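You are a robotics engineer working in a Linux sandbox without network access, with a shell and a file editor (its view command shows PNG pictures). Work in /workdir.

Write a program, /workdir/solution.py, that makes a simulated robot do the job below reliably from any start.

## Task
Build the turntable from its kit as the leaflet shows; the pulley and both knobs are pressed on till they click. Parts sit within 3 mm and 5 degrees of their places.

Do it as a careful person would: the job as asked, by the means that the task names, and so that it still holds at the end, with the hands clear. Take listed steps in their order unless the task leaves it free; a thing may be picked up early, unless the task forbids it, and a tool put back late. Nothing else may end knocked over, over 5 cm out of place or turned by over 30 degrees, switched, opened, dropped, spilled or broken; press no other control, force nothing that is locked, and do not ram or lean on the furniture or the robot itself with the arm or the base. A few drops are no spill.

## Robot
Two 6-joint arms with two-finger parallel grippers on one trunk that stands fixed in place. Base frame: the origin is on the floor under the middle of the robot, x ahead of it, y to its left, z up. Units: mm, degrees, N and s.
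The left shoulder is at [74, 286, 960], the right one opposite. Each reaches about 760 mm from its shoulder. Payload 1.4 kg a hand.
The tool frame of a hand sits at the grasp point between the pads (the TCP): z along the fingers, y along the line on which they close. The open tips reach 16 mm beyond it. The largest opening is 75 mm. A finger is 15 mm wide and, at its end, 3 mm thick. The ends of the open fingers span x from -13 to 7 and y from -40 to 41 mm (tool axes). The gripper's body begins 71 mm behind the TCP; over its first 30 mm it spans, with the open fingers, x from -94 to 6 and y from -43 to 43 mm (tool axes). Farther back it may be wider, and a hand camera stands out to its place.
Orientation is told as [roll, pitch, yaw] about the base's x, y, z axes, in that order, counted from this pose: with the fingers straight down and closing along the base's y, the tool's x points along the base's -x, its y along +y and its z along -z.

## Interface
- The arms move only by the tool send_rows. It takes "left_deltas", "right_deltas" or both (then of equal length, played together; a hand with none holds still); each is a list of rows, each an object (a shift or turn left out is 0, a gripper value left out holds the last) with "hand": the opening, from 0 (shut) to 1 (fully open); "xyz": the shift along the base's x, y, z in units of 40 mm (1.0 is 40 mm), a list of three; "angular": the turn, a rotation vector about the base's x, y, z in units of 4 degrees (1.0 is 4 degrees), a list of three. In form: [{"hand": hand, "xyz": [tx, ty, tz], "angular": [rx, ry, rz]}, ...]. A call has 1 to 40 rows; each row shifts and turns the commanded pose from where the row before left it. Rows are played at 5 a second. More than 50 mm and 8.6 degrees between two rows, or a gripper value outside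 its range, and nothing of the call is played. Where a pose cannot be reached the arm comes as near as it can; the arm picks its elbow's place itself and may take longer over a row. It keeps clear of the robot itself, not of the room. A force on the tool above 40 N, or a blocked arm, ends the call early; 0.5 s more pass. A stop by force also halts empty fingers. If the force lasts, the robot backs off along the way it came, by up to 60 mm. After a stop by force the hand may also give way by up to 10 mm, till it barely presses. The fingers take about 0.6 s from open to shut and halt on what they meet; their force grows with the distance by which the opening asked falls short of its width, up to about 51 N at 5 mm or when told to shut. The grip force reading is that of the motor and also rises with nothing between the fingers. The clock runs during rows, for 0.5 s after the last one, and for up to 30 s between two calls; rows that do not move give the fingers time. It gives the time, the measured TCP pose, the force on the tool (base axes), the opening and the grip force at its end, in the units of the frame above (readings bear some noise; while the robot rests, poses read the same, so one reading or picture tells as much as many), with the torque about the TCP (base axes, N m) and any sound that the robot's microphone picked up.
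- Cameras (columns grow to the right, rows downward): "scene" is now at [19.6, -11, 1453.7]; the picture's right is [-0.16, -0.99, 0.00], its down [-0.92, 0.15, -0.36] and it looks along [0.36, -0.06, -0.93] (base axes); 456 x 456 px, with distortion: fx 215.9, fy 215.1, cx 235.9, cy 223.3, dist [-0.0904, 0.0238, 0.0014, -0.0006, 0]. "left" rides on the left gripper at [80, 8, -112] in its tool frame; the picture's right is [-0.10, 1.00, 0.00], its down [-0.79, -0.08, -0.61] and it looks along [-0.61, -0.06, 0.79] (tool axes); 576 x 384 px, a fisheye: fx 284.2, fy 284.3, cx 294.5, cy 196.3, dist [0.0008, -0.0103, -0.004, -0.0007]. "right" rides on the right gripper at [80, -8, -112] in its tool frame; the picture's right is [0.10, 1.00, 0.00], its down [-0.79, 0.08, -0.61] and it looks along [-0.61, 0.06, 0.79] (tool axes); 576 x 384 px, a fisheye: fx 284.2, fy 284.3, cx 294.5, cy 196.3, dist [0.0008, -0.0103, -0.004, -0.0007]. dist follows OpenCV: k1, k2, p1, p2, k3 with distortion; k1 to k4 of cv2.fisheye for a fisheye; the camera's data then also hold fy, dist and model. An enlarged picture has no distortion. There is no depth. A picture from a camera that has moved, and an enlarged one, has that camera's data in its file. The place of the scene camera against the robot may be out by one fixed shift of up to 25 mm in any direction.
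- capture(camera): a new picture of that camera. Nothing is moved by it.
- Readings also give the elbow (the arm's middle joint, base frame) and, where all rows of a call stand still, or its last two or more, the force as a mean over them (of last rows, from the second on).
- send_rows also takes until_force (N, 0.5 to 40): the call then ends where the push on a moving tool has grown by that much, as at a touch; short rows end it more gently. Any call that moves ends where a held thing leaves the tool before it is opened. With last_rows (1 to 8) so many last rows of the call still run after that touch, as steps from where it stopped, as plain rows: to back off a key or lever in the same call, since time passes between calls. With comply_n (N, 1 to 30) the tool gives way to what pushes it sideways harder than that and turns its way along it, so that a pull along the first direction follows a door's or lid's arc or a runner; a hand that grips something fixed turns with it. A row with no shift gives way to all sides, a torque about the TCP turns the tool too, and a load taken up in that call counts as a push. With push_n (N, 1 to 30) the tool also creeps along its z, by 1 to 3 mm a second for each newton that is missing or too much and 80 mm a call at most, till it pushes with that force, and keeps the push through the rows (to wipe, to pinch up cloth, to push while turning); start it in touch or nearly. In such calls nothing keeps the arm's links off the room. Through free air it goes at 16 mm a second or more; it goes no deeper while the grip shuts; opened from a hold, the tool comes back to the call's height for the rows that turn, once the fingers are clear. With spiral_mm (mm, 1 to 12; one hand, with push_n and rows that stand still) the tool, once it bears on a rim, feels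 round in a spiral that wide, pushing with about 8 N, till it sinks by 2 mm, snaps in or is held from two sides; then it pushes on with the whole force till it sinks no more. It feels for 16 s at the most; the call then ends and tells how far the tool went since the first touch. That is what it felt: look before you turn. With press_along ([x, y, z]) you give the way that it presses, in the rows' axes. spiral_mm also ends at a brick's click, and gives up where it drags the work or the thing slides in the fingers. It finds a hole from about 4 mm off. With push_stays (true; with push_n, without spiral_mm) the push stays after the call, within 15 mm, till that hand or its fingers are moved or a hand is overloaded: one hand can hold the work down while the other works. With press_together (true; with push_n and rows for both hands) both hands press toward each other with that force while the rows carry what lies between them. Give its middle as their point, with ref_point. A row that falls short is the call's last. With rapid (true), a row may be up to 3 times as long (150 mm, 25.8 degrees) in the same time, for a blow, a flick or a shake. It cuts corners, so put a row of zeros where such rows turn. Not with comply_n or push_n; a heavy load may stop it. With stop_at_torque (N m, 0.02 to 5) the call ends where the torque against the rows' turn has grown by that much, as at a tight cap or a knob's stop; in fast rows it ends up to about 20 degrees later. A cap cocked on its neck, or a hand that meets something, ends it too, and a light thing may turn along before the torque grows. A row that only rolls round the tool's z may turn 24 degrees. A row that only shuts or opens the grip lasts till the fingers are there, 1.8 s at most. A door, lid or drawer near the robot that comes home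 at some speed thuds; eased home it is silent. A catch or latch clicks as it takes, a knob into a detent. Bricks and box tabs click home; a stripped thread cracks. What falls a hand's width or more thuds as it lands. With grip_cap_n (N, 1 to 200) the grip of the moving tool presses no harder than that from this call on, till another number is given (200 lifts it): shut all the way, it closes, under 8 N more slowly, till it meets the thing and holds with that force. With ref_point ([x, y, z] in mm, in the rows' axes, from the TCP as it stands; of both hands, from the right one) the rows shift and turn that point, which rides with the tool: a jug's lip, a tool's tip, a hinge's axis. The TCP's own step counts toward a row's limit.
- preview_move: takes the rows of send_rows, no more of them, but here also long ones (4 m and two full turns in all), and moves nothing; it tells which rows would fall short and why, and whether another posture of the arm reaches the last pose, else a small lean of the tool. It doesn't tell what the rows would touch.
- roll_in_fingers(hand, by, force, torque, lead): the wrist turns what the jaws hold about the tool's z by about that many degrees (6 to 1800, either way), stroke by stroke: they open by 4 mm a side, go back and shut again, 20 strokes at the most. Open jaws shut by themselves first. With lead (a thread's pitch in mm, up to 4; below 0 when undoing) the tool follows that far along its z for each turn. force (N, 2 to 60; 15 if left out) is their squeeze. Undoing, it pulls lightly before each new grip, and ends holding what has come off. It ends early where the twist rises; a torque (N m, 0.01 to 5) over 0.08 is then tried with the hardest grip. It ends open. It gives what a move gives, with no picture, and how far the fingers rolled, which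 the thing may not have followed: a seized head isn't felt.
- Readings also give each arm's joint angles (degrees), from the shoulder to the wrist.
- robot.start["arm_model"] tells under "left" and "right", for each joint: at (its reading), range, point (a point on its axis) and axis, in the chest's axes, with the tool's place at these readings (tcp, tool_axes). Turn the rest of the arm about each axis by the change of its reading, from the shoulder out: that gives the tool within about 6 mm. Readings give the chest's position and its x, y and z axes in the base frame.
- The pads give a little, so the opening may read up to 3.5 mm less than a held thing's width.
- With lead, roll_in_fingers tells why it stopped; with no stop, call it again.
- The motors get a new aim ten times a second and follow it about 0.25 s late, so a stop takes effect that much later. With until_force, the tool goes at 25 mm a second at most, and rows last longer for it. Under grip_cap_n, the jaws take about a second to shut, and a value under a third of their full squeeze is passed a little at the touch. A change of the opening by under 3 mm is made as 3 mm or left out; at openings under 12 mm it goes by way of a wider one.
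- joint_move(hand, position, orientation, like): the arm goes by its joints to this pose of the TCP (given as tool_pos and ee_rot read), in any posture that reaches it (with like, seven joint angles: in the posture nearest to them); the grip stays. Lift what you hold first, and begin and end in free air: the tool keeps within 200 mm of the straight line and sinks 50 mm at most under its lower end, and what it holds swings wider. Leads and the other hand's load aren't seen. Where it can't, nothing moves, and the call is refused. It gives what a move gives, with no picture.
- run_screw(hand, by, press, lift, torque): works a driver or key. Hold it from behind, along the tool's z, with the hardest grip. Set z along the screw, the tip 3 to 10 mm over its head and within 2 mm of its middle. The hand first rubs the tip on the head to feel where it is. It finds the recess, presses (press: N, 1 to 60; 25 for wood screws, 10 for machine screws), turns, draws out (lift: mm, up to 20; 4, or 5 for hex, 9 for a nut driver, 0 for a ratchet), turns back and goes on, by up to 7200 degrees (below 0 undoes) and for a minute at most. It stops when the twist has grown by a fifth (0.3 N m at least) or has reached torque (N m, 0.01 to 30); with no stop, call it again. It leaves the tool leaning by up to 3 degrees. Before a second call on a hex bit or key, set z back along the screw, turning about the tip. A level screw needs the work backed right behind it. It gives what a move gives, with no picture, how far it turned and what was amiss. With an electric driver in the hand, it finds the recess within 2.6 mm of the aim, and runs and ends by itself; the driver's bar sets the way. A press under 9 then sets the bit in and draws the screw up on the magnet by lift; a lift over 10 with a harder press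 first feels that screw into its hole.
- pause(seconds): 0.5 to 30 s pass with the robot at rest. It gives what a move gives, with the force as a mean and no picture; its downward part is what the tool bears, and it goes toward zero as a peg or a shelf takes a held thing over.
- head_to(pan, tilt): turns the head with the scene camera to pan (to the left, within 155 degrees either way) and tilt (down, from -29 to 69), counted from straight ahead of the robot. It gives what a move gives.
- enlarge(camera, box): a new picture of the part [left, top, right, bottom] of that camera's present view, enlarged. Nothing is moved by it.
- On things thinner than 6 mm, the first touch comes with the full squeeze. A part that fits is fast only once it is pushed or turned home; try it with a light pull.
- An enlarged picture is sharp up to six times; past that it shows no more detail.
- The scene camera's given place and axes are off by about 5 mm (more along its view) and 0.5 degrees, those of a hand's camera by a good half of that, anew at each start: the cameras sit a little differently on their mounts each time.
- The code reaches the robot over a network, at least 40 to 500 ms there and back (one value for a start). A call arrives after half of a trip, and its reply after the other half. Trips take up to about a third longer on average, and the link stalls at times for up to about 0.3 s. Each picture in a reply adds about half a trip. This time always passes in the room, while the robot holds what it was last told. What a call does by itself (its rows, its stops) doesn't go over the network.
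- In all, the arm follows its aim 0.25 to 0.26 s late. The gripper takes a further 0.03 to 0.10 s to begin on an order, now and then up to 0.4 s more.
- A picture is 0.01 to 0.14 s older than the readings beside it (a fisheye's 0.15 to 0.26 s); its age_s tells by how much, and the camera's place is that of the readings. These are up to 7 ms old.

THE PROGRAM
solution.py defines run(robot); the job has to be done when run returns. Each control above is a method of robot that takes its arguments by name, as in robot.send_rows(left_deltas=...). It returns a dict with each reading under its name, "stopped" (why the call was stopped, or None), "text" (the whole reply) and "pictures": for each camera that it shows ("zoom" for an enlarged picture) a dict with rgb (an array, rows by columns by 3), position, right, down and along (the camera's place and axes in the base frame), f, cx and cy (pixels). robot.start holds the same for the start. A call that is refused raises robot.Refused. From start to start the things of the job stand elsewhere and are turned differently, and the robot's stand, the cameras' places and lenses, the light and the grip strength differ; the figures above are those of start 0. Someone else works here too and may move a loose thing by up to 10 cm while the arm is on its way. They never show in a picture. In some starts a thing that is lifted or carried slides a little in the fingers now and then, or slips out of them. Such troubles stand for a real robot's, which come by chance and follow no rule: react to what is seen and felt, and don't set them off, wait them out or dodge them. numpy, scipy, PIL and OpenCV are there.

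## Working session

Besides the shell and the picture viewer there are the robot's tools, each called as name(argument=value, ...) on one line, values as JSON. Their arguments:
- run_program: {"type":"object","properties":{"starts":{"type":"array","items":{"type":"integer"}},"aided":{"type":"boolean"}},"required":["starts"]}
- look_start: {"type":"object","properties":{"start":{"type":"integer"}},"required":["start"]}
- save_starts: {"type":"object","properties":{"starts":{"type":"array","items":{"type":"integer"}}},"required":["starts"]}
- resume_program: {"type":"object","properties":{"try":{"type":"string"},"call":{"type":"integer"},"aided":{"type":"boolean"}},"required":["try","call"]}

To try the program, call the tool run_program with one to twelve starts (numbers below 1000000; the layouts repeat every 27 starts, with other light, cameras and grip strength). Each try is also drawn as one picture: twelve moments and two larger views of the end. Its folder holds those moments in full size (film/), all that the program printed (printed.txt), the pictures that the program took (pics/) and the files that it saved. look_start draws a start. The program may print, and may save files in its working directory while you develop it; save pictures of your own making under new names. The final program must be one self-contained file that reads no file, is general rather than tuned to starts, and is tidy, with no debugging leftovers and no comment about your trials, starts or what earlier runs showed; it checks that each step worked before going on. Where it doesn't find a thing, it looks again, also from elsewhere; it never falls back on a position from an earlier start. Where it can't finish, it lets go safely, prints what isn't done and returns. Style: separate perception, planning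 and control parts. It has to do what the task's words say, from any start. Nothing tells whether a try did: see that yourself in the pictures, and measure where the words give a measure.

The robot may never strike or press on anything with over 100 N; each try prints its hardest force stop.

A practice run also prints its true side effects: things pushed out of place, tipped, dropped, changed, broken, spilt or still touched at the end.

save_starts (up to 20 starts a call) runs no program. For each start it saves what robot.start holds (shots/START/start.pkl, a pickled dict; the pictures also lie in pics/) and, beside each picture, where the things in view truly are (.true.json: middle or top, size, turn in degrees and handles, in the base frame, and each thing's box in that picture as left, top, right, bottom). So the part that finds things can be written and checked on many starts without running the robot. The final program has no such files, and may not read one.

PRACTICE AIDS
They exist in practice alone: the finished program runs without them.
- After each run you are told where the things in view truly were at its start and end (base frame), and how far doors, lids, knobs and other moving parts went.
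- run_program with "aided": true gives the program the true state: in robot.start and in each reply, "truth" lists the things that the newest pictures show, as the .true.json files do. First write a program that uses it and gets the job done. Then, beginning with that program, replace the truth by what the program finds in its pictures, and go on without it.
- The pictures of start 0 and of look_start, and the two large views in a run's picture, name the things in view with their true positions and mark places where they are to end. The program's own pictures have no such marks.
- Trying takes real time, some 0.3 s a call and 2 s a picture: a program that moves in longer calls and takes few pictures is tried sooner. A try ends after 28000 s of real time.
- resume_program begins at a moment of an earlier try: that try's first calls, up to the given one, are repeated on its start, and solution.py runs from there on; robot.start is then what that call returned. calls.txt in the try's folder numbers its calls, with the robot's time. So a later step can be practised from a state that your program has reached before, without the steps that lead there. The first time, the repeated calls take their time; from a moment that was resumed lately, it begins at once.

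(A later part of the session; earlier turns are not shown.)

```bash
cd /workdir && wc -l src/* exp/dev.py && cat src/e_fit.py
```

```text
   107 src/a_geometry.py
   140 src/b_camera.py
   187 src/c_shapes.py
   128 src/d_kit.py
   178 src/e_fit.py
   200 src/f_arm.py
   319 src/g_find.py
   283 src/h_eyes.py
   321 src/i_plan.py
   127 src/j_control.py
   213 src/k_hand.py
   177 src/l_job.py
     4 src/z_run.py
    81 exp/dev.py
  2465 total


# ============================================================================
# Perception: fitting shapes to the edges in pictures
# ============================================================================

OPT=dict(graze=0.25,thin=0.7,fitted=1,var=20,retry=1,anchor=0.5,share=1)  # DEV
class Thing:
    """A shape at a pose."""

    def __init__(self, shape, where, name=None):
        self.shape, self.pose, self.name = shape, where, name
        self.seen_from, self.confirmed = None, False

    @property
    def middle(self):
        return apply(self.pose, self.shape.middle)

    @property
    def top(self):
        return apply(self.pose, self.shape.skin)[:, 2].max()

    @property
    def bottom(self):
        return apply(self.pose, self.shape.skin)[:, 2].min()

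    def moved(self, motion):
        return Thing(self.shape, motion @ self.pose, self.name)

    def hides(self, eye, points, grow):
        back = inverse(self.pose)
        return self.shape.hides(apply(back, eye), apply(back, points), grow)

    def distance(self, points):
        return self.shape.distance(apply(inverse(self.pose), points))


class Outline:
    """The edges of some things that show in a view, as points with their normals in the picture."""

    def __init__(self, view, things, others=(), step=5.0):
        columns = []
        for thing in things:
            eye = apply(inverse(thing.pose), view.eye)
            spacing = step * max(norm(eye - thing.shape.middle), 100) / view.focal[0]
            spacing = 2 ** (round(2 * np.log2(max(spacing, thing.shape.radius / 130))) / 2)
            points, tangents, thin = thing.shape.edges(eye, spacing)
            points, tangents = apply(thing.pose, points), tangents @ thing.pose[:3, :3].T
            pixels, rays = view.project(points), unit(points - view.eye)
            keep = np.flatnonzero(view.holds(pixels, 3) & (rays @ view.pose[:3, 2] > 0.53) & ~(thin & (rays[:, 2] > -OPT['graze'])))
            if OPT['thin'] and thing.shape.radius > 150: keep = keep[np.unique(np.floor(pixels[keep] / (OPT['thin'] * step)) @ (1, 1e4), return_index=True)[1]]
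            for other in [*things, *others]:
                if other is not thing and len(keep):
                    keep = keep[~other.hides(view.eye, points[keep], -0.3)]
            if view.covered is not None and len(keep):
                keep = keep[~view.covered(view, points[keep])]
            columns.append((points[keep], tangents[keep], thin[keep]))
        self.view = view
        self.points, tangents, self.thin = (np.concatenate(column) for column in zip(*columns))
        self.pixels = view.project(self.points)
        self.normals = unit(view.project(self.points + 0.05 * tangents) - self.pixels)[:, ::-1] * (1, -1)

    def slopes(self, pivot):
        """How far each edge moves across itself for a shift (mm) and a turn (degrees) about the pivot."""
        shift = np.stack([((self.view.project(self.points + 0.01 * axis) - self.pixels) * self.normals).sum(1)
                          for axis in (X, Y, Z)], 1) / 0.01
        return np.hstack([shift, np.radians(np.cross(self.points - pivot, shift))])

    def matches(self, reach, count):
        """The strongest edges of the picture across each point: their offsets and how sure they are."""
        offsets = np.arange(-reach - 1, reach + 2)
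        pixels = self.pixels[:, None] + offsets[None, :, None] * self.normals[:, None]
        power = self.view.edge_strength(pixels, self.normals[:, None])
        if self.thin.any():
            power[self.thin] = self.view.edge_strength(pixels[self.thin], self.normals[self.thin, None], True)
        level = np.sqrt(power * self.view.holds(pixels, 1))
        before, here, after = level[:, :-2], level[:, 1:-1], level[:, 2:]
        peaks = np.where((here > before) & (here >= after), here, 0)
        places = offsets[1:-1] + 0.5 * (after - before) / np.maximum(2 * here - before - after, 1e-6)
        best = np.argsort(-peaks, axis=1)[:, :count]
        peaks, places = np.take_along_axis(peaks, best, 1), np.take_along_axis(places, best, 1)
        return np.where(peaks > 0, places, 0), peaks ** 2 / (peaks ** 2 + 1)

    def support(self, slack=1.0):
        """For each point, how well the picture bears its edge out, from 0 to 1."""
        places, trust = self.matches(int(2 * slack + 1), 2)
        return (trust * np.exp(-0.5 * (places / slack) ** 2)).max(1, initial=0)


def twist(values, pivot):
    """The motion for a shift (mm) and a turn (degrees) about a pivot."""
    return shifted(turned_about(np.eye(4), turn_by(np.radians(values[3:])), pivot), values[:3])


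def spread(shift, tilt, lift=None, spin=None, axes=np.eye(3)):
    """How far a pose may be off (mm, degrees); lift and spin are along and about the third of the axes."""
    sizes = [shift, shift, shift if lift is None else lift, tilt, tilt, tilt if spin is None else spin]
    return np.kron(np.eye(2), axes) * sizes


def across(doubt, ray):
    """The doubt without any shift along the ray."""
    return np.vstack([doubt[:3] - np.outer(ray, ray) @ doubt[:3], doubt[3:]])


class Fit:
    """The rigid motion of some things that makes their edges meet those of the views best."""

    def __init__(self, views, things, doubt, others=(), pivot=None, tries=1500, step=5.0, slack=1.0):
        self.pivot = things[0].middle if pivot is None else pivot
        self.motion, self.score, self.count, self.error = np.eye(4), 0.0, 0, doubt @ doubt.T
        state = np.zeros(doubt.shape[1])
        for stage in range(0 if tries else 1, 4):
            self.outlines = [Outline(view, [t.moved(self.motion) for t in things], others, step) for view in views]
            self.count = sum(len(o.points) for o in self.outlines)
            if self.count < 8:
                return
            if stage == 3:
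                break
            slopes = [o.slopes(apply(self.motion, self.pivot)) @ doubt for o in self.outlines]
            sways = [np.linalg.norm(s, axis=1) for s in slopes]
            if stage == 0:
                found = [o.matches(int(np.clip(2.5 * np.median(s) if len(s) else 0, 5, 70)), 7)
                         for o, s in zip(self.outlines, sways)]
            else:
                found = [o.matches(7 if stage == 1 else 3, 3) for o in self.outlines]
            slopes, sways = np.vstack(slopes), np.concatenate(sways)
            places, trust = (np.vstack(column) for column in zip(*found))
            places = places + (slopes @ state)[:, None]
            if stage == 0:
                state = self._search(slopes, places, trust, np.maximum(0.16 * sways, 1.2), tries)
            else:
                widths = (2.4, 1.7, 1.2, 1.2) if stage == 1 else (1.2, 0.9, 0.8, 0.8)
                state, firmness = self._settle(state, slopes, places, trust, np.outer(widths, np.ones(len(sways))))
                self.error = doubt @ np.linalg.inv(firmness) @ doubt.T
            self.motion = twist(doubt @ state, self.pivot)
        self.support = np.concatenate([o.support(slack) for o in self.outlines])
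        self.score = float(self.support.mean())

    def _search(self, slopes, places, trust, width, tries):
        """Try many motions on a part of the edges, and settle the most promising of them."""
        some = np.arange(len(slopes))[::max(1, len(slopes) // 300)]
        states = np.random.default_rng(0).normal(size=(tries, slopes.shape[1])) * np.linspace(0, 1.7, tries)[:, None] ** 0.5
        grid = np.arange(-72, 73, dtype=np.float32)
        gaps = (grid - places[some, :, None].astype(np.float32)) / width[some, None, None].astype(np.float32)
        table = (trust[some, :, None] / (1 + gaps * gaps)).max(1)
        cells = np.clip(np.rint(states @ slopes[some].T) + 72, 0, 144).astype(int)
        merits = table[np.arange(len(some)), cells].mean(1)
        widths = [np.maximum(width * share, 1.0) for share in (1.3, 1, 1, 0.7, 0.5, 0.35, 0.25, 0.17, 0.1)]
        best, best_merit = None, -np.inf
        for _ in range(5):
            first = states[np.argmax(merits)]
            merits[np.median(np.abs((states - first) @ slopes[some[::6]].T) / width[some[::6]], axis=1) < 1] = -1
            state = self._settle(first, slopes[some], places[some], trust[some], [w[some] for w in widths])[0]
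            gaps = (places - (slopes @ state)[:, None]) / np.maximum(0.25 * width, 1.0)[:, None]
            merit = (trust * np.exp(-0.5 * gaps ** 2)).max(1).mean() - 0.002 * state @ state
            if merit > best_merit:
                best, best_merit = state, merit
        return best

    @staticmethod
    def _settle(state, slopes, places, trust, widths):
        """Least squares with soft matches that are narrowed step by step."""
        for width in widths:
            gaps = places - (slopes @ state)[:, None]
            shares = trust * np.exp(-0.5 * (gaps / width[:, None]) ** 2)
            shares = shares / ((shares.sum(1) + 0.25) * (0.7 * width) ** 2)[:, None]
            firmness = slopes.T @ (slopes * shares.sum(1)[:, None]) + np.eye(len(state))
            state = state + np.linalg.solve(firmness, slopes.T @ (shares * gaps).sum(1) - state)
        return state, firmness


def locate_camera(views, things, doubt, pivot, others=(), **options):
    """Correct the pose of views from one camera by things whose places are known."""
    fit = Fit(views, things, doubt, others, pivot, **options)
    for view in views:
        view.pose = inverse(fit.motion) @ view.pose
    return fit
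```

```bash
cd /workdir && cat src/h_eyes.py
```

```text
# ============================================================================
# Perception: the robot's cameras, and what is known of the bench
# ============================================================================

MADE_OUT = 0.4      # the least share of a part's edges that a close-up has to bear out
PITCH_BLACK = 3.4   # a tone


class Bench:
    """What is known of the things on the table."""

    def __init__(self):
        self.plinth = self.leaflet = self.trunk = None
        self.loose, self.refuted, self.lost = [], [], []
        self.fitted = {}

    def things(self, but=None):
        return [t for t in (*FIXTURES, self.leaflet, self.plinth, *self.fitted.values(), *self.loose) if t is not but]

    def obstacles(self, but=None):
        return [TABLE, BEYOND, self.trunk] + self.things(but)[1:]

    def host(self, seat):
        return self.plinth if seat.host == "plinth" else self.fitted[seat.host]

    def place_of(self, seat, host=None):
        point = apply((host or self.host(seat)).pose, (*seat.at, 0))
        return pose(self.plinth.pose[:3, :3], (*point[:2], seat.home))

    def missing(self):
        """The kinds of the parts that are still to be fitted and whose places aren't known."""
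        kinds = [seat.kind for seat in BUILD_ORDER if seat.label not in self.fitted]
        for part in self.loose:
            kinds.remove(part.name)
        return kinds

    def refute(self, part):
        """Give up a guess, unless a close look has borne it out before."""
        if not part.confirmed:
            self.loose.remove(part)
            self.refuted.append(part)

    def move_plinth(self, plinth):
        for part in self.fitted.values():
            part.pose = plinth.pose @ inverse(self.plinth.pose) @ part.pose
        self.plinth = plinth


class SceneCamera:
    """Takes stock of the whole table."""

    TILE = 0.36     # the side of an enlarged picture, as a share of the focal length

    def __init__(self, robot, bench):
        self.robot, self.bench = robot, bench
        self.base = None        # the robot's base frame in the world

    def picture(self, pan):
        """A sharp view of the table with its pose in the world, or None where the board isn't found."""
        self.robot.head_to(pan=pan, tilt=69)
        wide = View(self.robot.capture(camera="scene")["pictures"]["scene"])
        find_board(wide)
        view = stitch([View(self.robot.enlarge(camera="scene", box=box)["pictures"]["zoom"]) for box in self._boxes(wide)])
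        view.pose = wide.pose
        for _ in range(4):
            if locate_camera([view], FIXTURES, spread(4, 0.5, 10), np.zeros(3), step=10, tries=6000).score > 0.55:
                break
        fit = locate_camera([view], FIXTURES, spread(2, 0.3), np.zeros(3), step=6)
        return view if fit.score > 0.3 else None

    def _boxes(self, wide):
        corners = [(x, y, z) for x in TABLE_AREA[:, 0] for y in 1.04 * TABLE_AREA[:, 1] for z in (TABLE_Z, 40)]
        local = apply(inverse(wide.pose), corners)
        flat = local[:, :2] / local[:, 2:]
        low, high, half = flat.min(0), flat.max(0), self.TILE / 2
        counts = np.ceil((high - low) / (0.96 * self.TILE)).astype(int)
        for y, x in product(*(np.linspace(low[k] + half, high[k] - half, counts[k]) for k in (1, 0))):
            sides = wide.pixels_of(np.array([(x - half, y, 1), (x, y - half, 1), (x + half, y, 1), (x, y + half, 1)]))
            yield np.clip(sides[range(4), [0, 1, 0, 1]], 0, (wide.width, wide.height) * 2).tolist()

    def survey(self, pan=0):
        """Find the plinth and the loose parts anew; returns whether the plinth was found."""
        bench, view = self.bench, self.picture(pan)
        search = view and Search(view)
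        plinth = search and search.plinth(bench.plinth, bench.fitted.values())
        if not plinth:
            return False
        seen = view.pose @ inverse(view.told)
        upright = turn(Z, yaw_of(seen))
        self.base = pose(upright, -upright @ (*inverse(seen)[:2, 3], BOARD_HEIGHT))
        self.eye = view.eye
        self.view = view  # DEV
        bench.move_plinth(plinth)
        bench.leaflet = find_leaflet(view)
        before, bench.loose = bench.loose, []
        in_holder = Thing(SHAPES["rest"], pose(turn(Z, 90), (*REST_HOLDER, 0)), "rest")
        bench.loose = search.parts(bench.missing(), bench.things(), before + [in_holder], bench.refuted)
        bench.lost = [part for part in before if all(norm(part.middle - found.middle) > 15 for found in bench.loose)]
        return True


class HandCamera:
    """Finds where a hand truly is, and measures parts from close by."""

    def __init__(self, robot, arm, bench):
        self.robot, self.arm, self.bench = robot, arm, bench
        self.mount = inverse(arm.read) @ View(robot.start["pictures"][arm.side]).told
        self.wide = None

    def calibrate(self, doubt):
        """Find how the camera sits on the hand, by the open fingers."""
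        self._capture()
        views = [self.wide, self.close_up(apply(self.arm.hand, (0, 0, -5)), 55)]
        for view in views:
            view.pose, view.covered = self.mount, None
        fingers = Thing(finger_edges(self.arm.gap), np.eye(4), "fingers")
        if locate_camera(views, [fingers], spread(doubt, 0.2), np.array([5, 0, 14]), step=1.5, tries=4000).score > 0.5:
            self.mount = self.wide.pose

    def locate(self, tries=1500):
        """Correct the arm's model by the board and the plinth; returns how well they fit the picture."""
        arm, bench = self.arm, self.bench
        landmarks = [*FIXTURES, bench.plinth, *(part for part in bench.fitted.values() if part.name != "tone arm" and OPT['fitted'])]
        self._capture()
        others = [thing for thing in bench.things() if thing not in landmarks]
        for boldness, effort in ((1.3, tries), (4, 12000)):
            fit = locate_camera([self._place(self.wide)], landmarks, boldness * arm.model.doubt(arm.posture),
                                arm.hand[:3, 3], others, tries=effort, step=4)
            if fit.score > 0.36 * OPT['retry']:
                break
        self.before = arm.hand  # DEV
        if fit.score > 0.25:
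            variance = OPT['var'] * fit.error + np.diag([0.1, 0.1, 0.1, 0.02, 0.02, 0.02]) ** 2
            arm.model.learn(arm.posture, self.wide.pose @ inverse(self.mount), variance)
        self._place(self.wide)
        return fit.score

    def close_up(self, point, radius):
        """An enlarged view of what lies within the radius of a point."""
        wide = self.wide
        half = np.clip(wide.focal[0] * np.arctan(radius / norm(point - wide.eye)), 48, 150)
        middle = np.clip(wide.project(point), half, (wide.width - half, wide.height - half))
        box = np.concatenate([middle - half, middle + half]).tolist()
        return self._place(View(self.robot.enlarge(camera=self.arm.side, box=box)["pictures"]["zoom"]))

    def search(self, spot, radius):
        """Look for the missing parts round a spot."""
        bench, area = self.bench, spot[:2] + np.array([[-radius], [radius]])
        search = Search(self.close_up(spot, radius + 15), area)
        bench.loose += search.parts(bench.missing(), bench.things(), (), bench.refuted)

    def inspect(self, part):
        """Make sure of a loose part whose pose is roughly known, and correct it; returns whether it is there."""
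        views, others = self._views_of(part, 22), self.bench.things(part)
        guesses = [righted(part)] if part.pose[2, 2] > 0.99 else [righted(part), part]
        depth = np.concatenate([6 * unit(part.middle - part.seen_from), np.zeros(3)])
        fits = [refit(views, guess, np.column_stack([pose_doubt(guess, 2, 100 / part.shape.radius), depth]), others,
                      tries=3000) for guess in guesses]
        score, found = best_of(fits)
        if len(views) == 1 and (score < 0.6 or found.pose[2, 2] < 0.99):
            guess = Search(views[0]).weigh_all_ways(found if score > 0.3 else part, others)[1]
            fits += [refit(views, guess, pose_doubt(guess, shift, 40 / part.shape.radius), others, tries=3000)
                     for shift in (1, 3)]
        score, found = best_of((score - 0.1 * leans_on_nothing(found), found) for score, found in fits)
        if score < 0.35:
            return False
        part.pose = found.pose
        part.confirmed = self.track(part, views) and not mistaken(views[-1], part, others)
        return part.confirmed

    def track(self, part, views=None):
        """Follow up a loose part whose pose is nearly known; returns whether it is there."""
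        views, others = views or self._views_of(part, 12), self.bench.things(part)
        score, found = refit(views, part, pose_doubt(part, 1, 30 / part.shape.radius), others)
        at_rest = settled(found, self.wide.eye)
        if at_rest:
            doubt = pose_doubt(at_rest, 0.6, 0.5)
            doubt[2:5 if at_rest.pose[2, 2] > 0.999 else 3] = 0
            rest_score, at_rest = refit(views, at_rest, doubt, others)
            if rest_score > score - 0.08 - 0.03 * max(0, at_rest.bottom - found.bottom - 2):
                score, found = rest_score, at_rest
        if score > MADE_OUT:
            part.pose = found.pose
        return score > MADE_OUT

    def measure_held(self):
        """Find how the held part sits in the fingers; returns whether it was made out."""
        arm, part = self.arm, self.arm.part
        views = self._views_of(part, 8)
        score, found = self._fit_held(views, 0, 1)
        for swivel in (0, 15, -15, 30, -30):
            slid = self._fit_held(views, swivel, 5)
            if slid[0] > score + 0.04:
                score, found = slid
            if score > 0.55:
                break
        self.score = score  # DEV
        if score > MADE_OUT:
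            part.pose, arm.held = found.pose, inverse(arm.hand) @ found.pose
        return score > MADE_OUT

    def _fit_held(self, views, swivel, looseness):
        """Depth is hard to see, so a slide along the line of sight counts only as far as one across it shows."""
        arm, part = self.arm, self.arm.part
        pivot, others = apply(arm.hand, PINCH), self.bench.things(part)
        doubt = np.kron(np.eye(2), arm.hand[:3, :3]) * (0.6, 0.4, 0.6, 0.6, 1.2, 0.6)
        guess = part.moved(turned_about(np.eye(4), turn(arm.hand[:3, 1], swivel), pivot))
        score, found = refit(views, guess, doubt * ((looseness, 1) * 3), others, pivot=pivot, tries=800 * looseness)
        slide, ray = apply(found.pose @ inverse(arm.gripped), PINCH) - pivot, unit(pivot - self.wide.eye)
        limit = OPT['anchor'] + OPT['share'] * norm(np.cross(slide, ray))
        excess = (slide @ ray - np.clip(slide @ ray, -limit, limit)) * ray
        if excess.any():
            score, found = refit(views, found.moved(pose(None, -excess)), across(doubt, ray), others, pivot=pivot, tries=500)
        return score, found

    def find_seat(self, seat):
        """The pose that a part has in its seat, by the pin or hole as it now stands; None if that isn't there."""
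        host = self.bench.host(seat)
        point = self.bench.place_of(seat)[:3, 3] + (seat.entry - seat.home - 4) * Z
        score, found = refit([self.close_up(point, 28)], host, spread(0.7, 0, 0), self.bench.things(host), pivot=point)
        if score > MADE_OUT:
            return self.bench.place_of(seat, found)
        plinth = self.bench.plinth
        support = Outline(self.wide, [plinth], self.bench.things(plinth), 4).support()
        return self.bench.place_of(seat) if support.sum() >= 0.25 * len(support) else None

    def measure_fitted(self, part):
        """How well a part that has been let go in its seat is made out, and the part as it is seen."""
        doubt = spread(1.2, 30 / part.shape.radius, 2.5, 0.7 * (part.name in SYMMETRY))
        return refit(self._views_of(part, 8), part, doubt, self.bench.things(part), tries=4000)

    def _views_of(self, part, margin):
        if part.shape.radius > 60:
            return [self.wide, self.close_up(apply(part.pose, 8 * Z), 35 + margin)]
        return [self.close_up(part.middle, part.shape.radius + margin)]

    def _capture(self):
        self.wide = self._place(View(self.robot.capture(camera=self.arm.side)["pictures"][self.arm.side]))

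    def _place(self, view):
        arm, gap = self.arm, self.arm.gap
        if arm.part:
            arm.part.pose = arm.hand @ arm.held
        view.pose = arm.hand @ self.mount
        view.covered = lambda seen, points: fingers_hide(gap, self.mount[:3, 3],
                                                         apply(self.mount @ inverse(seen.pose), points))
        return view


def refit(views, thing, doubt, others, **options):
    """How well a thing fits the views at its best pose nearby, and the thing there.

    Edges that would run through pitch-black parts of a picture count less against it.
    """
    fit = Fit(views, [thing], doubt, others, slack=1.5, **options)
    if not fit.score:
        return 0.0, thing
    lit = np.concatenate([sample(o.view.tone, o.pixels).max(1) > PITCH_BLACK for o in fit.outlines if len(o.pixels)])
    return fit.support.sum() / max(np.maximum(fit.support, 0.35 + 0.65 * lit).sum(), 30), thing.moved(fit.motion)


def mistaken(view, part, others):
    """Whether a part of another kind suits the view clearly better, by its edges and colours."""
    search, merits = Search(view), {}
    for kind in LOOK_ALIKE if part.name in LOOK_ALIKE else ():
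        guess = Thing(SHAPES[kind], part.pose, kind)
        merits[kind] = search.weigh(guess.moved(pose(None, part.middle - guess.middle)), others, ())[0]
    mistaken.scores = merits  # DEV
    return any(merit > max(merits[part.name] + 0.1, 0.45) for merit in merits.values())


def settled(thing, eye):
    """The thing at rest on the table, the board or the plinth if it nearly is so, else None."""
    if angle_between(thing.pose[:3, 2], Z) < 8:
        thing = righted(thing)
    points = apply(thing.pose, thing.shape.skin)
    foot = points[points[:, 2] < thing.bottom + 0.5].mean(0)
    levels = (0, DECK_Z) if (np.abs(foot[:2]) < BOARD_HALF).all() else (TABLE_Z, DECK_Z)
    rise = min((level - thing.bottom for level in levels), key=abs)
    ray = unit(thing.middle - eye)
    return thing.moved(pose(None, rise * (ray / ray[2] if ray[2] < -0.3 else Z))) if -6 < rise < 12 else None
```

```bash
cd /workdir && cat src/c_shapes.py src/d_kit.py
```

```text
# ============================================================================
# Shapes: things are built of rods and blocks
# ============================================================================

class Solid:
    """A block, or a rod along its frame's z, with the holes that are cut into it."""

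    def __init__(self, frame, half, material, radii=None, holes=(), rims=(True, True)):
        self.frame, self.half, self.material = frame, np.array(half, float), material
        self.radii, self.holes, self.rims = radii, holes, rims
        self._fixed = {}

    def local(self, points):
        return (points - self.frame[:3, 3]) @ self.frame[:3, :3]

    def crossing(self, eye, rays, grow=0.0):
        """Where rays from the eye enter and leave the solid; they miss it if they leave first."""
        origin, rays, half = self.local(eye), rays @ self.frame[:3, :3], self.half + grow
        steps = np.where(np.abs(rays) < 1e-9, 1e-9, rays)
        a, b = (-half - origin) / steps, (half - origin) / steps
        enter, leave = np.minimum(a, b), np.maximum(a, b)
        if self.radii is None:
            return enter.max(-1), leave.min(-1)
        square = np.maximum(rays[:, 0] ** 2 + rays[:, 1] ** 2, 1e-12)
        middle = -(rays[:, :2] @ origin[:2]) / square
        spread = middle ** 2 - (origin[:2] @ origin[:2] - half[0] ** 2) / square
        spread = np.where(spread > 0, np.sqrt(np.abs(spread)), -1.0)
        return np.maximum(enter[:, 2], middle - spread), np.minimum(leave[:, 2], middle + spread)

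    def first_hit(self, eye, rays, grow=0.0):
        """How far along each ray the solid is met, and whether that is inside one of its holes."""
        enter, leave = self.crossing(eye, rays, grow)
        in_hole = np.zeros(len(rays), bool)
        for hole in self.holes:
            a, b = hole.crossing(eye, rays, -grow if grow < 0 else 0.0)
            through = (a <= enter + 3 * abs(grow) + 1e-6) & (enter < b) & (a < b)
            enter = np.where(through, b, enter)
            in_hole |= through
        return np.where((enter < leave - 1e-6) & (enter > 0), enter, np.inf), in_hole

    def distance(self, points):
        """Signed distance of points from the solid."""
        p = np.abs(self.local(points))
        if self.radii is None:
            out = p - self.half
        else:
            out = np.stack([np.hypot(p[..., 0], p[..., 1]) - max(self.radii), p[..., 2] - self.half[2]], -1)
        result = np.sqrt((np.maximum(out, 0) ** 2).sum(-1)) + np.minimum(out.max(-1), 0)
        for hole in self.holes:
            if hole.radii is not None and hole.radii[0] > 30:
                result = np.maximum(result, hole.radii[0] - np.hypot(p[..., 0], p[..., 1]))
        return result

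    def edges(self, eye, spacing, is_hole=False):
        """Runs of points with their tangents: the solid's creases, and its outline from the eye."""
        if spacing not in self._fixed:
            self._fixed[spacing] = [self._placed(run) for run in self._creases(spacing)]
        runs = list(self._fixed[spacing])
        if self.radii is not None and not is_hole:
            runs += [self._placed(run) for run in self._outline(self.local(eye), spacing)]
        for hole in self.holes:
            runs += hole.edges(eye, spacing, True)
        return runs

    def _placed(self, run):
        return apply(self.frame, run[0]), run[1] @ self.frame[:3, :3].T

    def _creases(self, spacing):
        a, b, c = self.half
        ends = [k for k in (0, 1) if self.rims[k]]
        if self.radii is not None:
            return [circle_run(self.radii[k], (-c, c)[k], spacing) for k in ends]
        corners = [(-a, -b), (a, -b), (a, b), (-a, b)]
        runs = [line_run(corners[i - 1] + ((-c, c)[k],), corners[i] + ((-c, c)[k],), spacing)
                for k in ends for i in range(4)]
        if self.material:
            runs += [line_run(corner + (-c,), corner + (c,), spacing) for corner in corners]
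        return runs

    def _outline(self, eye, spacing):
        (low, high), c = self.radii, self.half[2]
        level = low + (high - low) * (eye[2] + c) / (2 * c)
        reach = np.hypot(eye[0], eye[1])
        if abs(level) >= reach:
            return []
        runs = []
        for side in (-1, 1):
            angle = np.arctan2(eye[1], eye[0]) + side * np.arccos(level / reach)
            out = np.array([np.cos(angle), np.sin(angle), 0])
            runs.append(line_run(out * low - c * Z, out * high + c * Z, spacing))
        return runs


def line_run(a, b, spacing):
    a, b = np.array(a, float), np.array(b, float)
    count = max(1, int(round(norm(b - a) / spacing)))
    return a + np.outer((np.arange(count) + 0.5) / count, b - a), np.tile(unit(b - a), (count, 1))


def circle_run(radius, height, spacing):
    angles = np.linspace(0, 2 * np.pi, max(10, int(2 * np.pi * radius / spacing)), endpoint=False)
    c, s = np.cos(angles), np.sin(angles)
    return np.stack([radius * c, radius * s, 0 * c + height], 1), np.stack([-s, c, 0 * c], 1)


def rod(width, low, high, material, top=None, at=(0, 0), holes=(), rims=(True, True), frame=np.eye(4)):
    """An upright rod; with top, a cone that ends with that width."""
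    radii = (width / 2, (width if top is None else top) / 2)
    half = (min(radii), min(radii), (high - low) / 2)
    return Solid(frame @ pose(None, (*at, (low + high) / 2)), half, material, radii, holes, rims)


def block(size, low, high, material, at=(0, 0), holes=(), rims=(True, True), frame=np.eye(4)):
    half = (size[0] / 2, size[1] / 2, (high - low) / 2)
    return Solid(frame @ pose(None, (*at, (low + high) / 2)), half, material, None, holes, rims)


def bore(width, low, high, at=(0, 0), rims=(True, True)):
    return rod(width, low, high, None, at=at, rims=rims)


TOP, BOTTOM, NEITHER = (False, True), (True, False), (False, False)


class Shape:
    """Solids, and the borders and thin bright lines that are printed on them."""

    def __init__(self, solids, borders=(), lines=()):
        self.solids, self.borders, self.lines = solids, borders, lines
        self.skin = np.concatenate([apply(s.frame, self.rim_points(s)) for s in solids])
        self.core = np.concatenate([apply(s.frame, np.multiply(self.rim_points(s), share))
                                    for s in solids for share in (0.1, 0.7)])
        self.middle = (self.skin.min(0) + self.skin.max(0)) / 2
        self.radius = float(np.linalg.norm(self.skin - self.middle, axis=1).max())

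    @cached_property
    def hull(self):
        """Points all over the shape, so close together that no pin passes between them."""
        points = np.concatenate([run[0] for solid in self.solids for run in solid.edges(900 * (X + Z), 8)])
        if self.radius > 60:
            points = np.vstack([points, lattice(self.skin.min(0)[:2], self.skin.max(0)[:2], 14).reshape(-1, 3)])
        points = points[self.distance(points) < 3]
        return points[np.unique(np.rint(points / 5), axis=0, return_index=True)[1]]

    @staticmethod
    def rim_points(solid):
        a, b, c = solid.half
        if solid.radii is None:
            return [(x, y, z) for x in (-a, a) for y in (-b, b) for z in (-c, c)]
        return np.concatenate([circle_run(r, z, np.pi * r / 8.01)[0] for r, z in zip(solid.radii, (-c, c))])

    def distance(self, points):
        return np.min([solid.distance(points) for solid in self.solids], 0)

    def hides(self, eye, points, grow=-0.06):
        reach = np.linalg.norm(points - eye, axis=1)
        rays = (points - eye) / reach[:, None]
        along = rays @ (self.middle - eye)
        near = np.flatnonzero(norm(self.middle - eye) ** 2 - along ** 2 < (self.radius + 2) ** 2)
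        hidden = np.zeros(len(points), bool)
        for solid in self.solids if len(near) else ():
            hidden[near] |= solid.first_hit(eye, rays[near], grow)[0] < reach[near]
        return hidden

    def edges(self, eye, spacing):
        """Points and tangents of the edges that show from the eye, and which of them are thin lines."""
        runs = [run for solid in self.solids for run in solid.edges(eye, spacing)]
        runs += [line_run(a, b, spacing) for a, b in self.borders]
        steps = sum(len(run[0]) for run in runs)
        runs += [line_run(a, b, 2 * spacing) for a, b in self.lines]
        points, tangents = (np.concatenate(column) for column in zip(*runs))
        shown = ~self.hides(eye, points)
        return points[shown], tangents[shown], (np.arange(len(points)) >= steps)[shown]

    def faces(self, eye, count):
        """About that many points of the surface that shows from the eye, and their materials."""
        rng = np.random.default_rng(0)
        sizes = np.array([np.prod(np.sort(solid.half)[1:]) for solid in self.solids])
        aims = [apply(solid.frame, rng.uniform(-1, 1, (int(n), 3)) * solid.half)
                for solid, n in zip(self.solids, np.ceil(3 * count * sizes / sizes.sum()))]
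        rays = unit(rng.permutation(np.concatenate(aims)) - eye)
        reach, in_hole = (np.array(column) for column in zip(*[s.first_hit(eye, rays, -0.7) for s in self.solids]))
        first = reach.argmin(0)
        keep = np.flatnonzero(np.isfinite(reach.min(0)) & ~in_hole[first, np.arange(len(rays))])[:count]
        return eye + rays[keep] * reach.min(0)[keep, None], [self.solids[k].material for k in first[keep]]


# ============================================================================
# The kit. The world frame lies in the middle of the kit board's top, with x
# away from the robot. A part's frame lies at its foot, with z along its axis.
# ============================================================================

BOARD_HALF = np.array([190.0, 440.0])
TABLE_Z = -9.0
DECK_SIZE = (300, 230)
DECK_Z = 40.0       # the top of the plinth
SOCKET_Z = 22.0     # the floor of its holes

CENTRE_HOLE, MOTOR_HOLE, PILLAR_HOLE, REST_HOLE = (-35, -12), (-110, 85), (108, 62), (108, -20)
TONE_SHAFT, VOLUME_SHAFT, IDLER_POST = (-128, -92), (72, -92), (-107, 60)
PILLAR_HOLDER, REST_HOLDER, SPINDLE_HOLDER = (15, -200), (15, -270), (-130, -270)
TAIL_PIN = (0, 31)


def pin(width, low, high, chamfer, tip, at=(0, 0)):
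    return [rod(width, low, high - chamfer, "steel", at=at, rims=BOTTOM),
            rod(width, high - chamfer, high, "steel", top=tip, at=at, rims=TOP)]


def peg(width, high, material):
    return [rod(width - 3, 0, 1.5, material, top=width, rims=BOTTOM), rod(width, 1.5, high, material, rims=TOP)]


def cap(width, seam, high, socket, material):
    """A press-on cap: a sleeve with a socket, and a lid."""
    return [rod(width, 0, seam, material, holes=[bore(socket, 0, seam - 1, rims=BOTTOM)]),
            rod(width, seam, high - 0.4, material, rims=TOP)]


def make_board():
    x, y = BOARD_HALF - 6
    corners = [(-x, -y, 0), (x, -y, 0), (x, y, 0), (-x, y, 0)]
    grid = [((-x, k, 0), (x, k, 0)) for k in range(-400, 401, 50)]
    grid += [((k, -y, 0), (k, y, 0)) for k in range(-150, 151, 50)]
    return Shape([block(2 * BOARD_HALF, TABLE_Z, -1, "pine", rims=TOP)],
                 [(corners[k - 1], corners[k]) for k in range(4)], grid)


def make_plinth():
    holes = [bore(width, SOCKET_Z, DECK_Z, at, TOP)
             for width, at in ((23, CENTRE_HOLE), (33, MOTOR_HOLE), (17, PILLAR_HOLE))]
    holes.append(block((17, 11.2), SOCKET_Z, DECK_Z, None, REST_HOLE, rims=TOP))
    solids = [block(DECK_SIZE, 10, DECK_Z, "wood", holes=holes, rims=TOP)]
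    for at in (TONE_SHAFT, VOLUME_SHAFT):
        solids += [rod(14, DECK_Z, 41.7, "steel", at=at), *pin(5.9, 41.7, 52, 2.1, 3.6, at)]
    return Shape(solids + [rod(11.9, DECK_Z, 58, "brass", at=IDLER_POST), *pin(6, 58, 76.2, 3, 3, IDLER_POST)])


BOARD = make_board()
PLINTH = make_plinth()
HOLDERS = Shape([
    block((36, 36), 0, 18, "pine", PILLAR_HOLDER, [bore(17.8, 0, 18, PILLAR_HOLDER, TOP)]),
    block((30, 36), 0, 18, "pine", REST_HOLDER, [block((11.8, 17.8), 0, 18, None, REST_HOLDER, rims=TOP)]),
    block((36, 36), 0, 24, "pine", SPINDLE_HOLDER, [bore(9.6, 0, 24, SPINDLE_HOLDER, TOP)])])

SHAPES = {
    "bearing": Shape([*peg(22, 18, "brass"), rod(32, 18, 30, "brass", holes=[bore(8.5, 18, 30, rims=TOP)])]),
    "motor": Shape([*peg(32, 30, "blue"), rod(28.7, 30, 33.6, "steel"), *pin(5, 33.6, 46, 1.5, 3.2)]),
    "spindle": Shape([rod(7.9, 0, 21.2, "steel"), rod(27.9, 21.2, 25, "steel"), *pin(6.9, 25, 68, 3.4, 3.5)]),
    "pulley": Shape(cap(16, 13.9, 17, 5.7, "brass")),
    "knob": Shape(cap(24, 12.2, 15.8, 6.7, "cream")),
    "idler": Shape([rod(32, 0, 11, "green", holes=[bore(6.8, 0, 11)])]),
    "platter": Shape([rod(170, 0, 14, "steel", holes=[bore(151.4, 0, 14)]),
                      rod(30, 0, 14, "steel", holes=[bore(7.8, 0, 14)]),
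                      *[block((66, 12), 0, 13.4, "steel", (44, 0), frame=pose(turn(Z, 90 * k))) for k in range(4)]]),
    "mat": Shape([rod(164, 0, 3, "cork", holes=[bore(8, 0, 3, rims=BOTTOM)]),
                  rod(38, 3, 15, "red", holes=[bore(8, 3, 15, rims=TOP)])]),
    "rest": Shape([block((16, 10), 0, 18, "black"), block((22, 14), 18, 56, "black"),
                   *[block((5, 14), 56, 68, "black", (x, 0), rims=TOP) for x in (-8.5, 8.5)]]),
    "pillar": Shape([*peg(16, 18, "steel"), rod(28, 18, 52, "steel"), *pin(8, 52, 74, 3, 4.1)]),
    "tone arm": Shape([rod(24, 0, 18, "black", holes=[bore(8.7, 0, 18)]),
                       rod(9, -130, -11.5, "steel", frame=pose(turn(X, -90), (0, 0, 8.8))),
                       block((16, 30), 0, 6.5, "black", (0, 26)), *pin(6, 6.5, 24.3, 3, 3, TAIL_PIN),
                       block((17.5, 38), 10.5, 14.5, "black", (0, -149)),
                       block((13.5, 22), 0, 10.5, "red", (0, -153)),
                       block((15.5, 5), 12.5, 14.5, "black", (16.5, -154))]),
    "weight": Shape([rod(48, 0, 8, "black", holes=[bore(8, 0, 8, rims=BOTTOM)]), rod(29.8, 8, 25.4, "black")]),
    "ring": Shape([rod(26, 0, 14, "grey", holes=[bore(6.8, 0, 14)])]),
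}

SYMMETRY = {"platter": 90, "rest": 180, "tone arm": 360}        # the other parts are round
TWO_SIDED = ("idler", "ring", "platter")
LOOK_ALIKE = ("bearing", "motor", "pulley", "knob", "idler", "weight", "ring")
LYING_TILT = {"bearing": 73, "spindle": 104, "weight": 117}     # the other parts lie level

# A seat: where on its host a part goes, the heights of the part's foot when it is home and when it first
# touches, whether it clicks, and a neighbour that it only just gets past.
Seat = namedtuple("Seat", "label kind host at home entry clicks passes", defaults=[False, None])
BUILD_ORDER = [
    Seat("bearing", "bearing", "plinth", CENTRE_HOLE, 22, 40),
    Seat("motor", "motor", "plinth", MOTOR_HOLE, 22, 40),
    Seat("spindle", "spindle", "bearing", (0, 0), 30.8, 52),
    Seat("pulley", "pulley", "motor", (0, 0), 55.8, 68, True),
    Seat("tone knob", "knob", "plinth", TONE_SHAFT, 41.7, 52, True),
    Seat("volume knob", "knob", "plinth", VOLUME_SHAFT, 41.7, 52, True),
    Seat("idler", "idler", "plinth", IDLER_POST, 58, 76),
    Seat("platter", "platter", "spindle", (0, 0), 56, 99, passes="idler"),
    Seat("mat", "mat", "spindle", (0, 0), 70, 99),
    Seat("rest", "rest", "plinth", REST_HOLE, 22, 40),
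    Seat("pillar", "pillar", "plinth", PILLAR_HOLE, 22, 40),
    Seat("tone arm", "tone arm", "pillar", (0, 0), 74, 96),
    Seat("weight", "weight", "spindle", (0, 0), 85, 99),
    Seat("ring", "ring", "tone arm", TAIL_PIN, 80.5, 98.3),
]

LEAFLET_LEAN = pose(turn(Y, 25))
LEAFLET = Shape([block((4, 424), 0, 300, "paper", (2, 0), frame=LEAFLET_LEAN)])

# Brightness, red less green, and green less blue, in logarithms against the board's green.
COLOURS = {
    "black": ((-2.4, -0.5), (0.02, 0.18), (-0.32, -0.1)),
    "blue": ((-2.0, 0.2), (-0.6, -0.03), (-0.8, -0.32)),
    "brass": ((-1.6, 0.9), (0.08, 0.8), (0.42, 1.2)),
    "cork": ((-0.5, 0.7), (0.18, 0.42), (0.08, 0.33)),
    "cream": ((0.05, 1.2), (0.03, 0.17), (-0.26, -0.02)),
    "green": ((-1.8, 0.6), (-0.7, -0.22), (0.05, 0.45)),
    "grey": ((-1.8, 1.0), (0.02, 0.14), (-0.32, -0.12)),
    "red": ((-2.0, 0.6), (0.5, 1.8), (-0.35, 0.1)),
    "steel": ((-1.0, 1.2), (0.0, 0.14), (-0.33, -0.12)),
    "wood": ((-0.6, 0.5), (0.2, 0.45), (-0.14, 0.1)),
    "gleaming brass": ((0.45, 1.4), (0.03, 0.25), (-0.05, 0.6)),
}
MIRRORING = ("steel", "grey", "brass")
```

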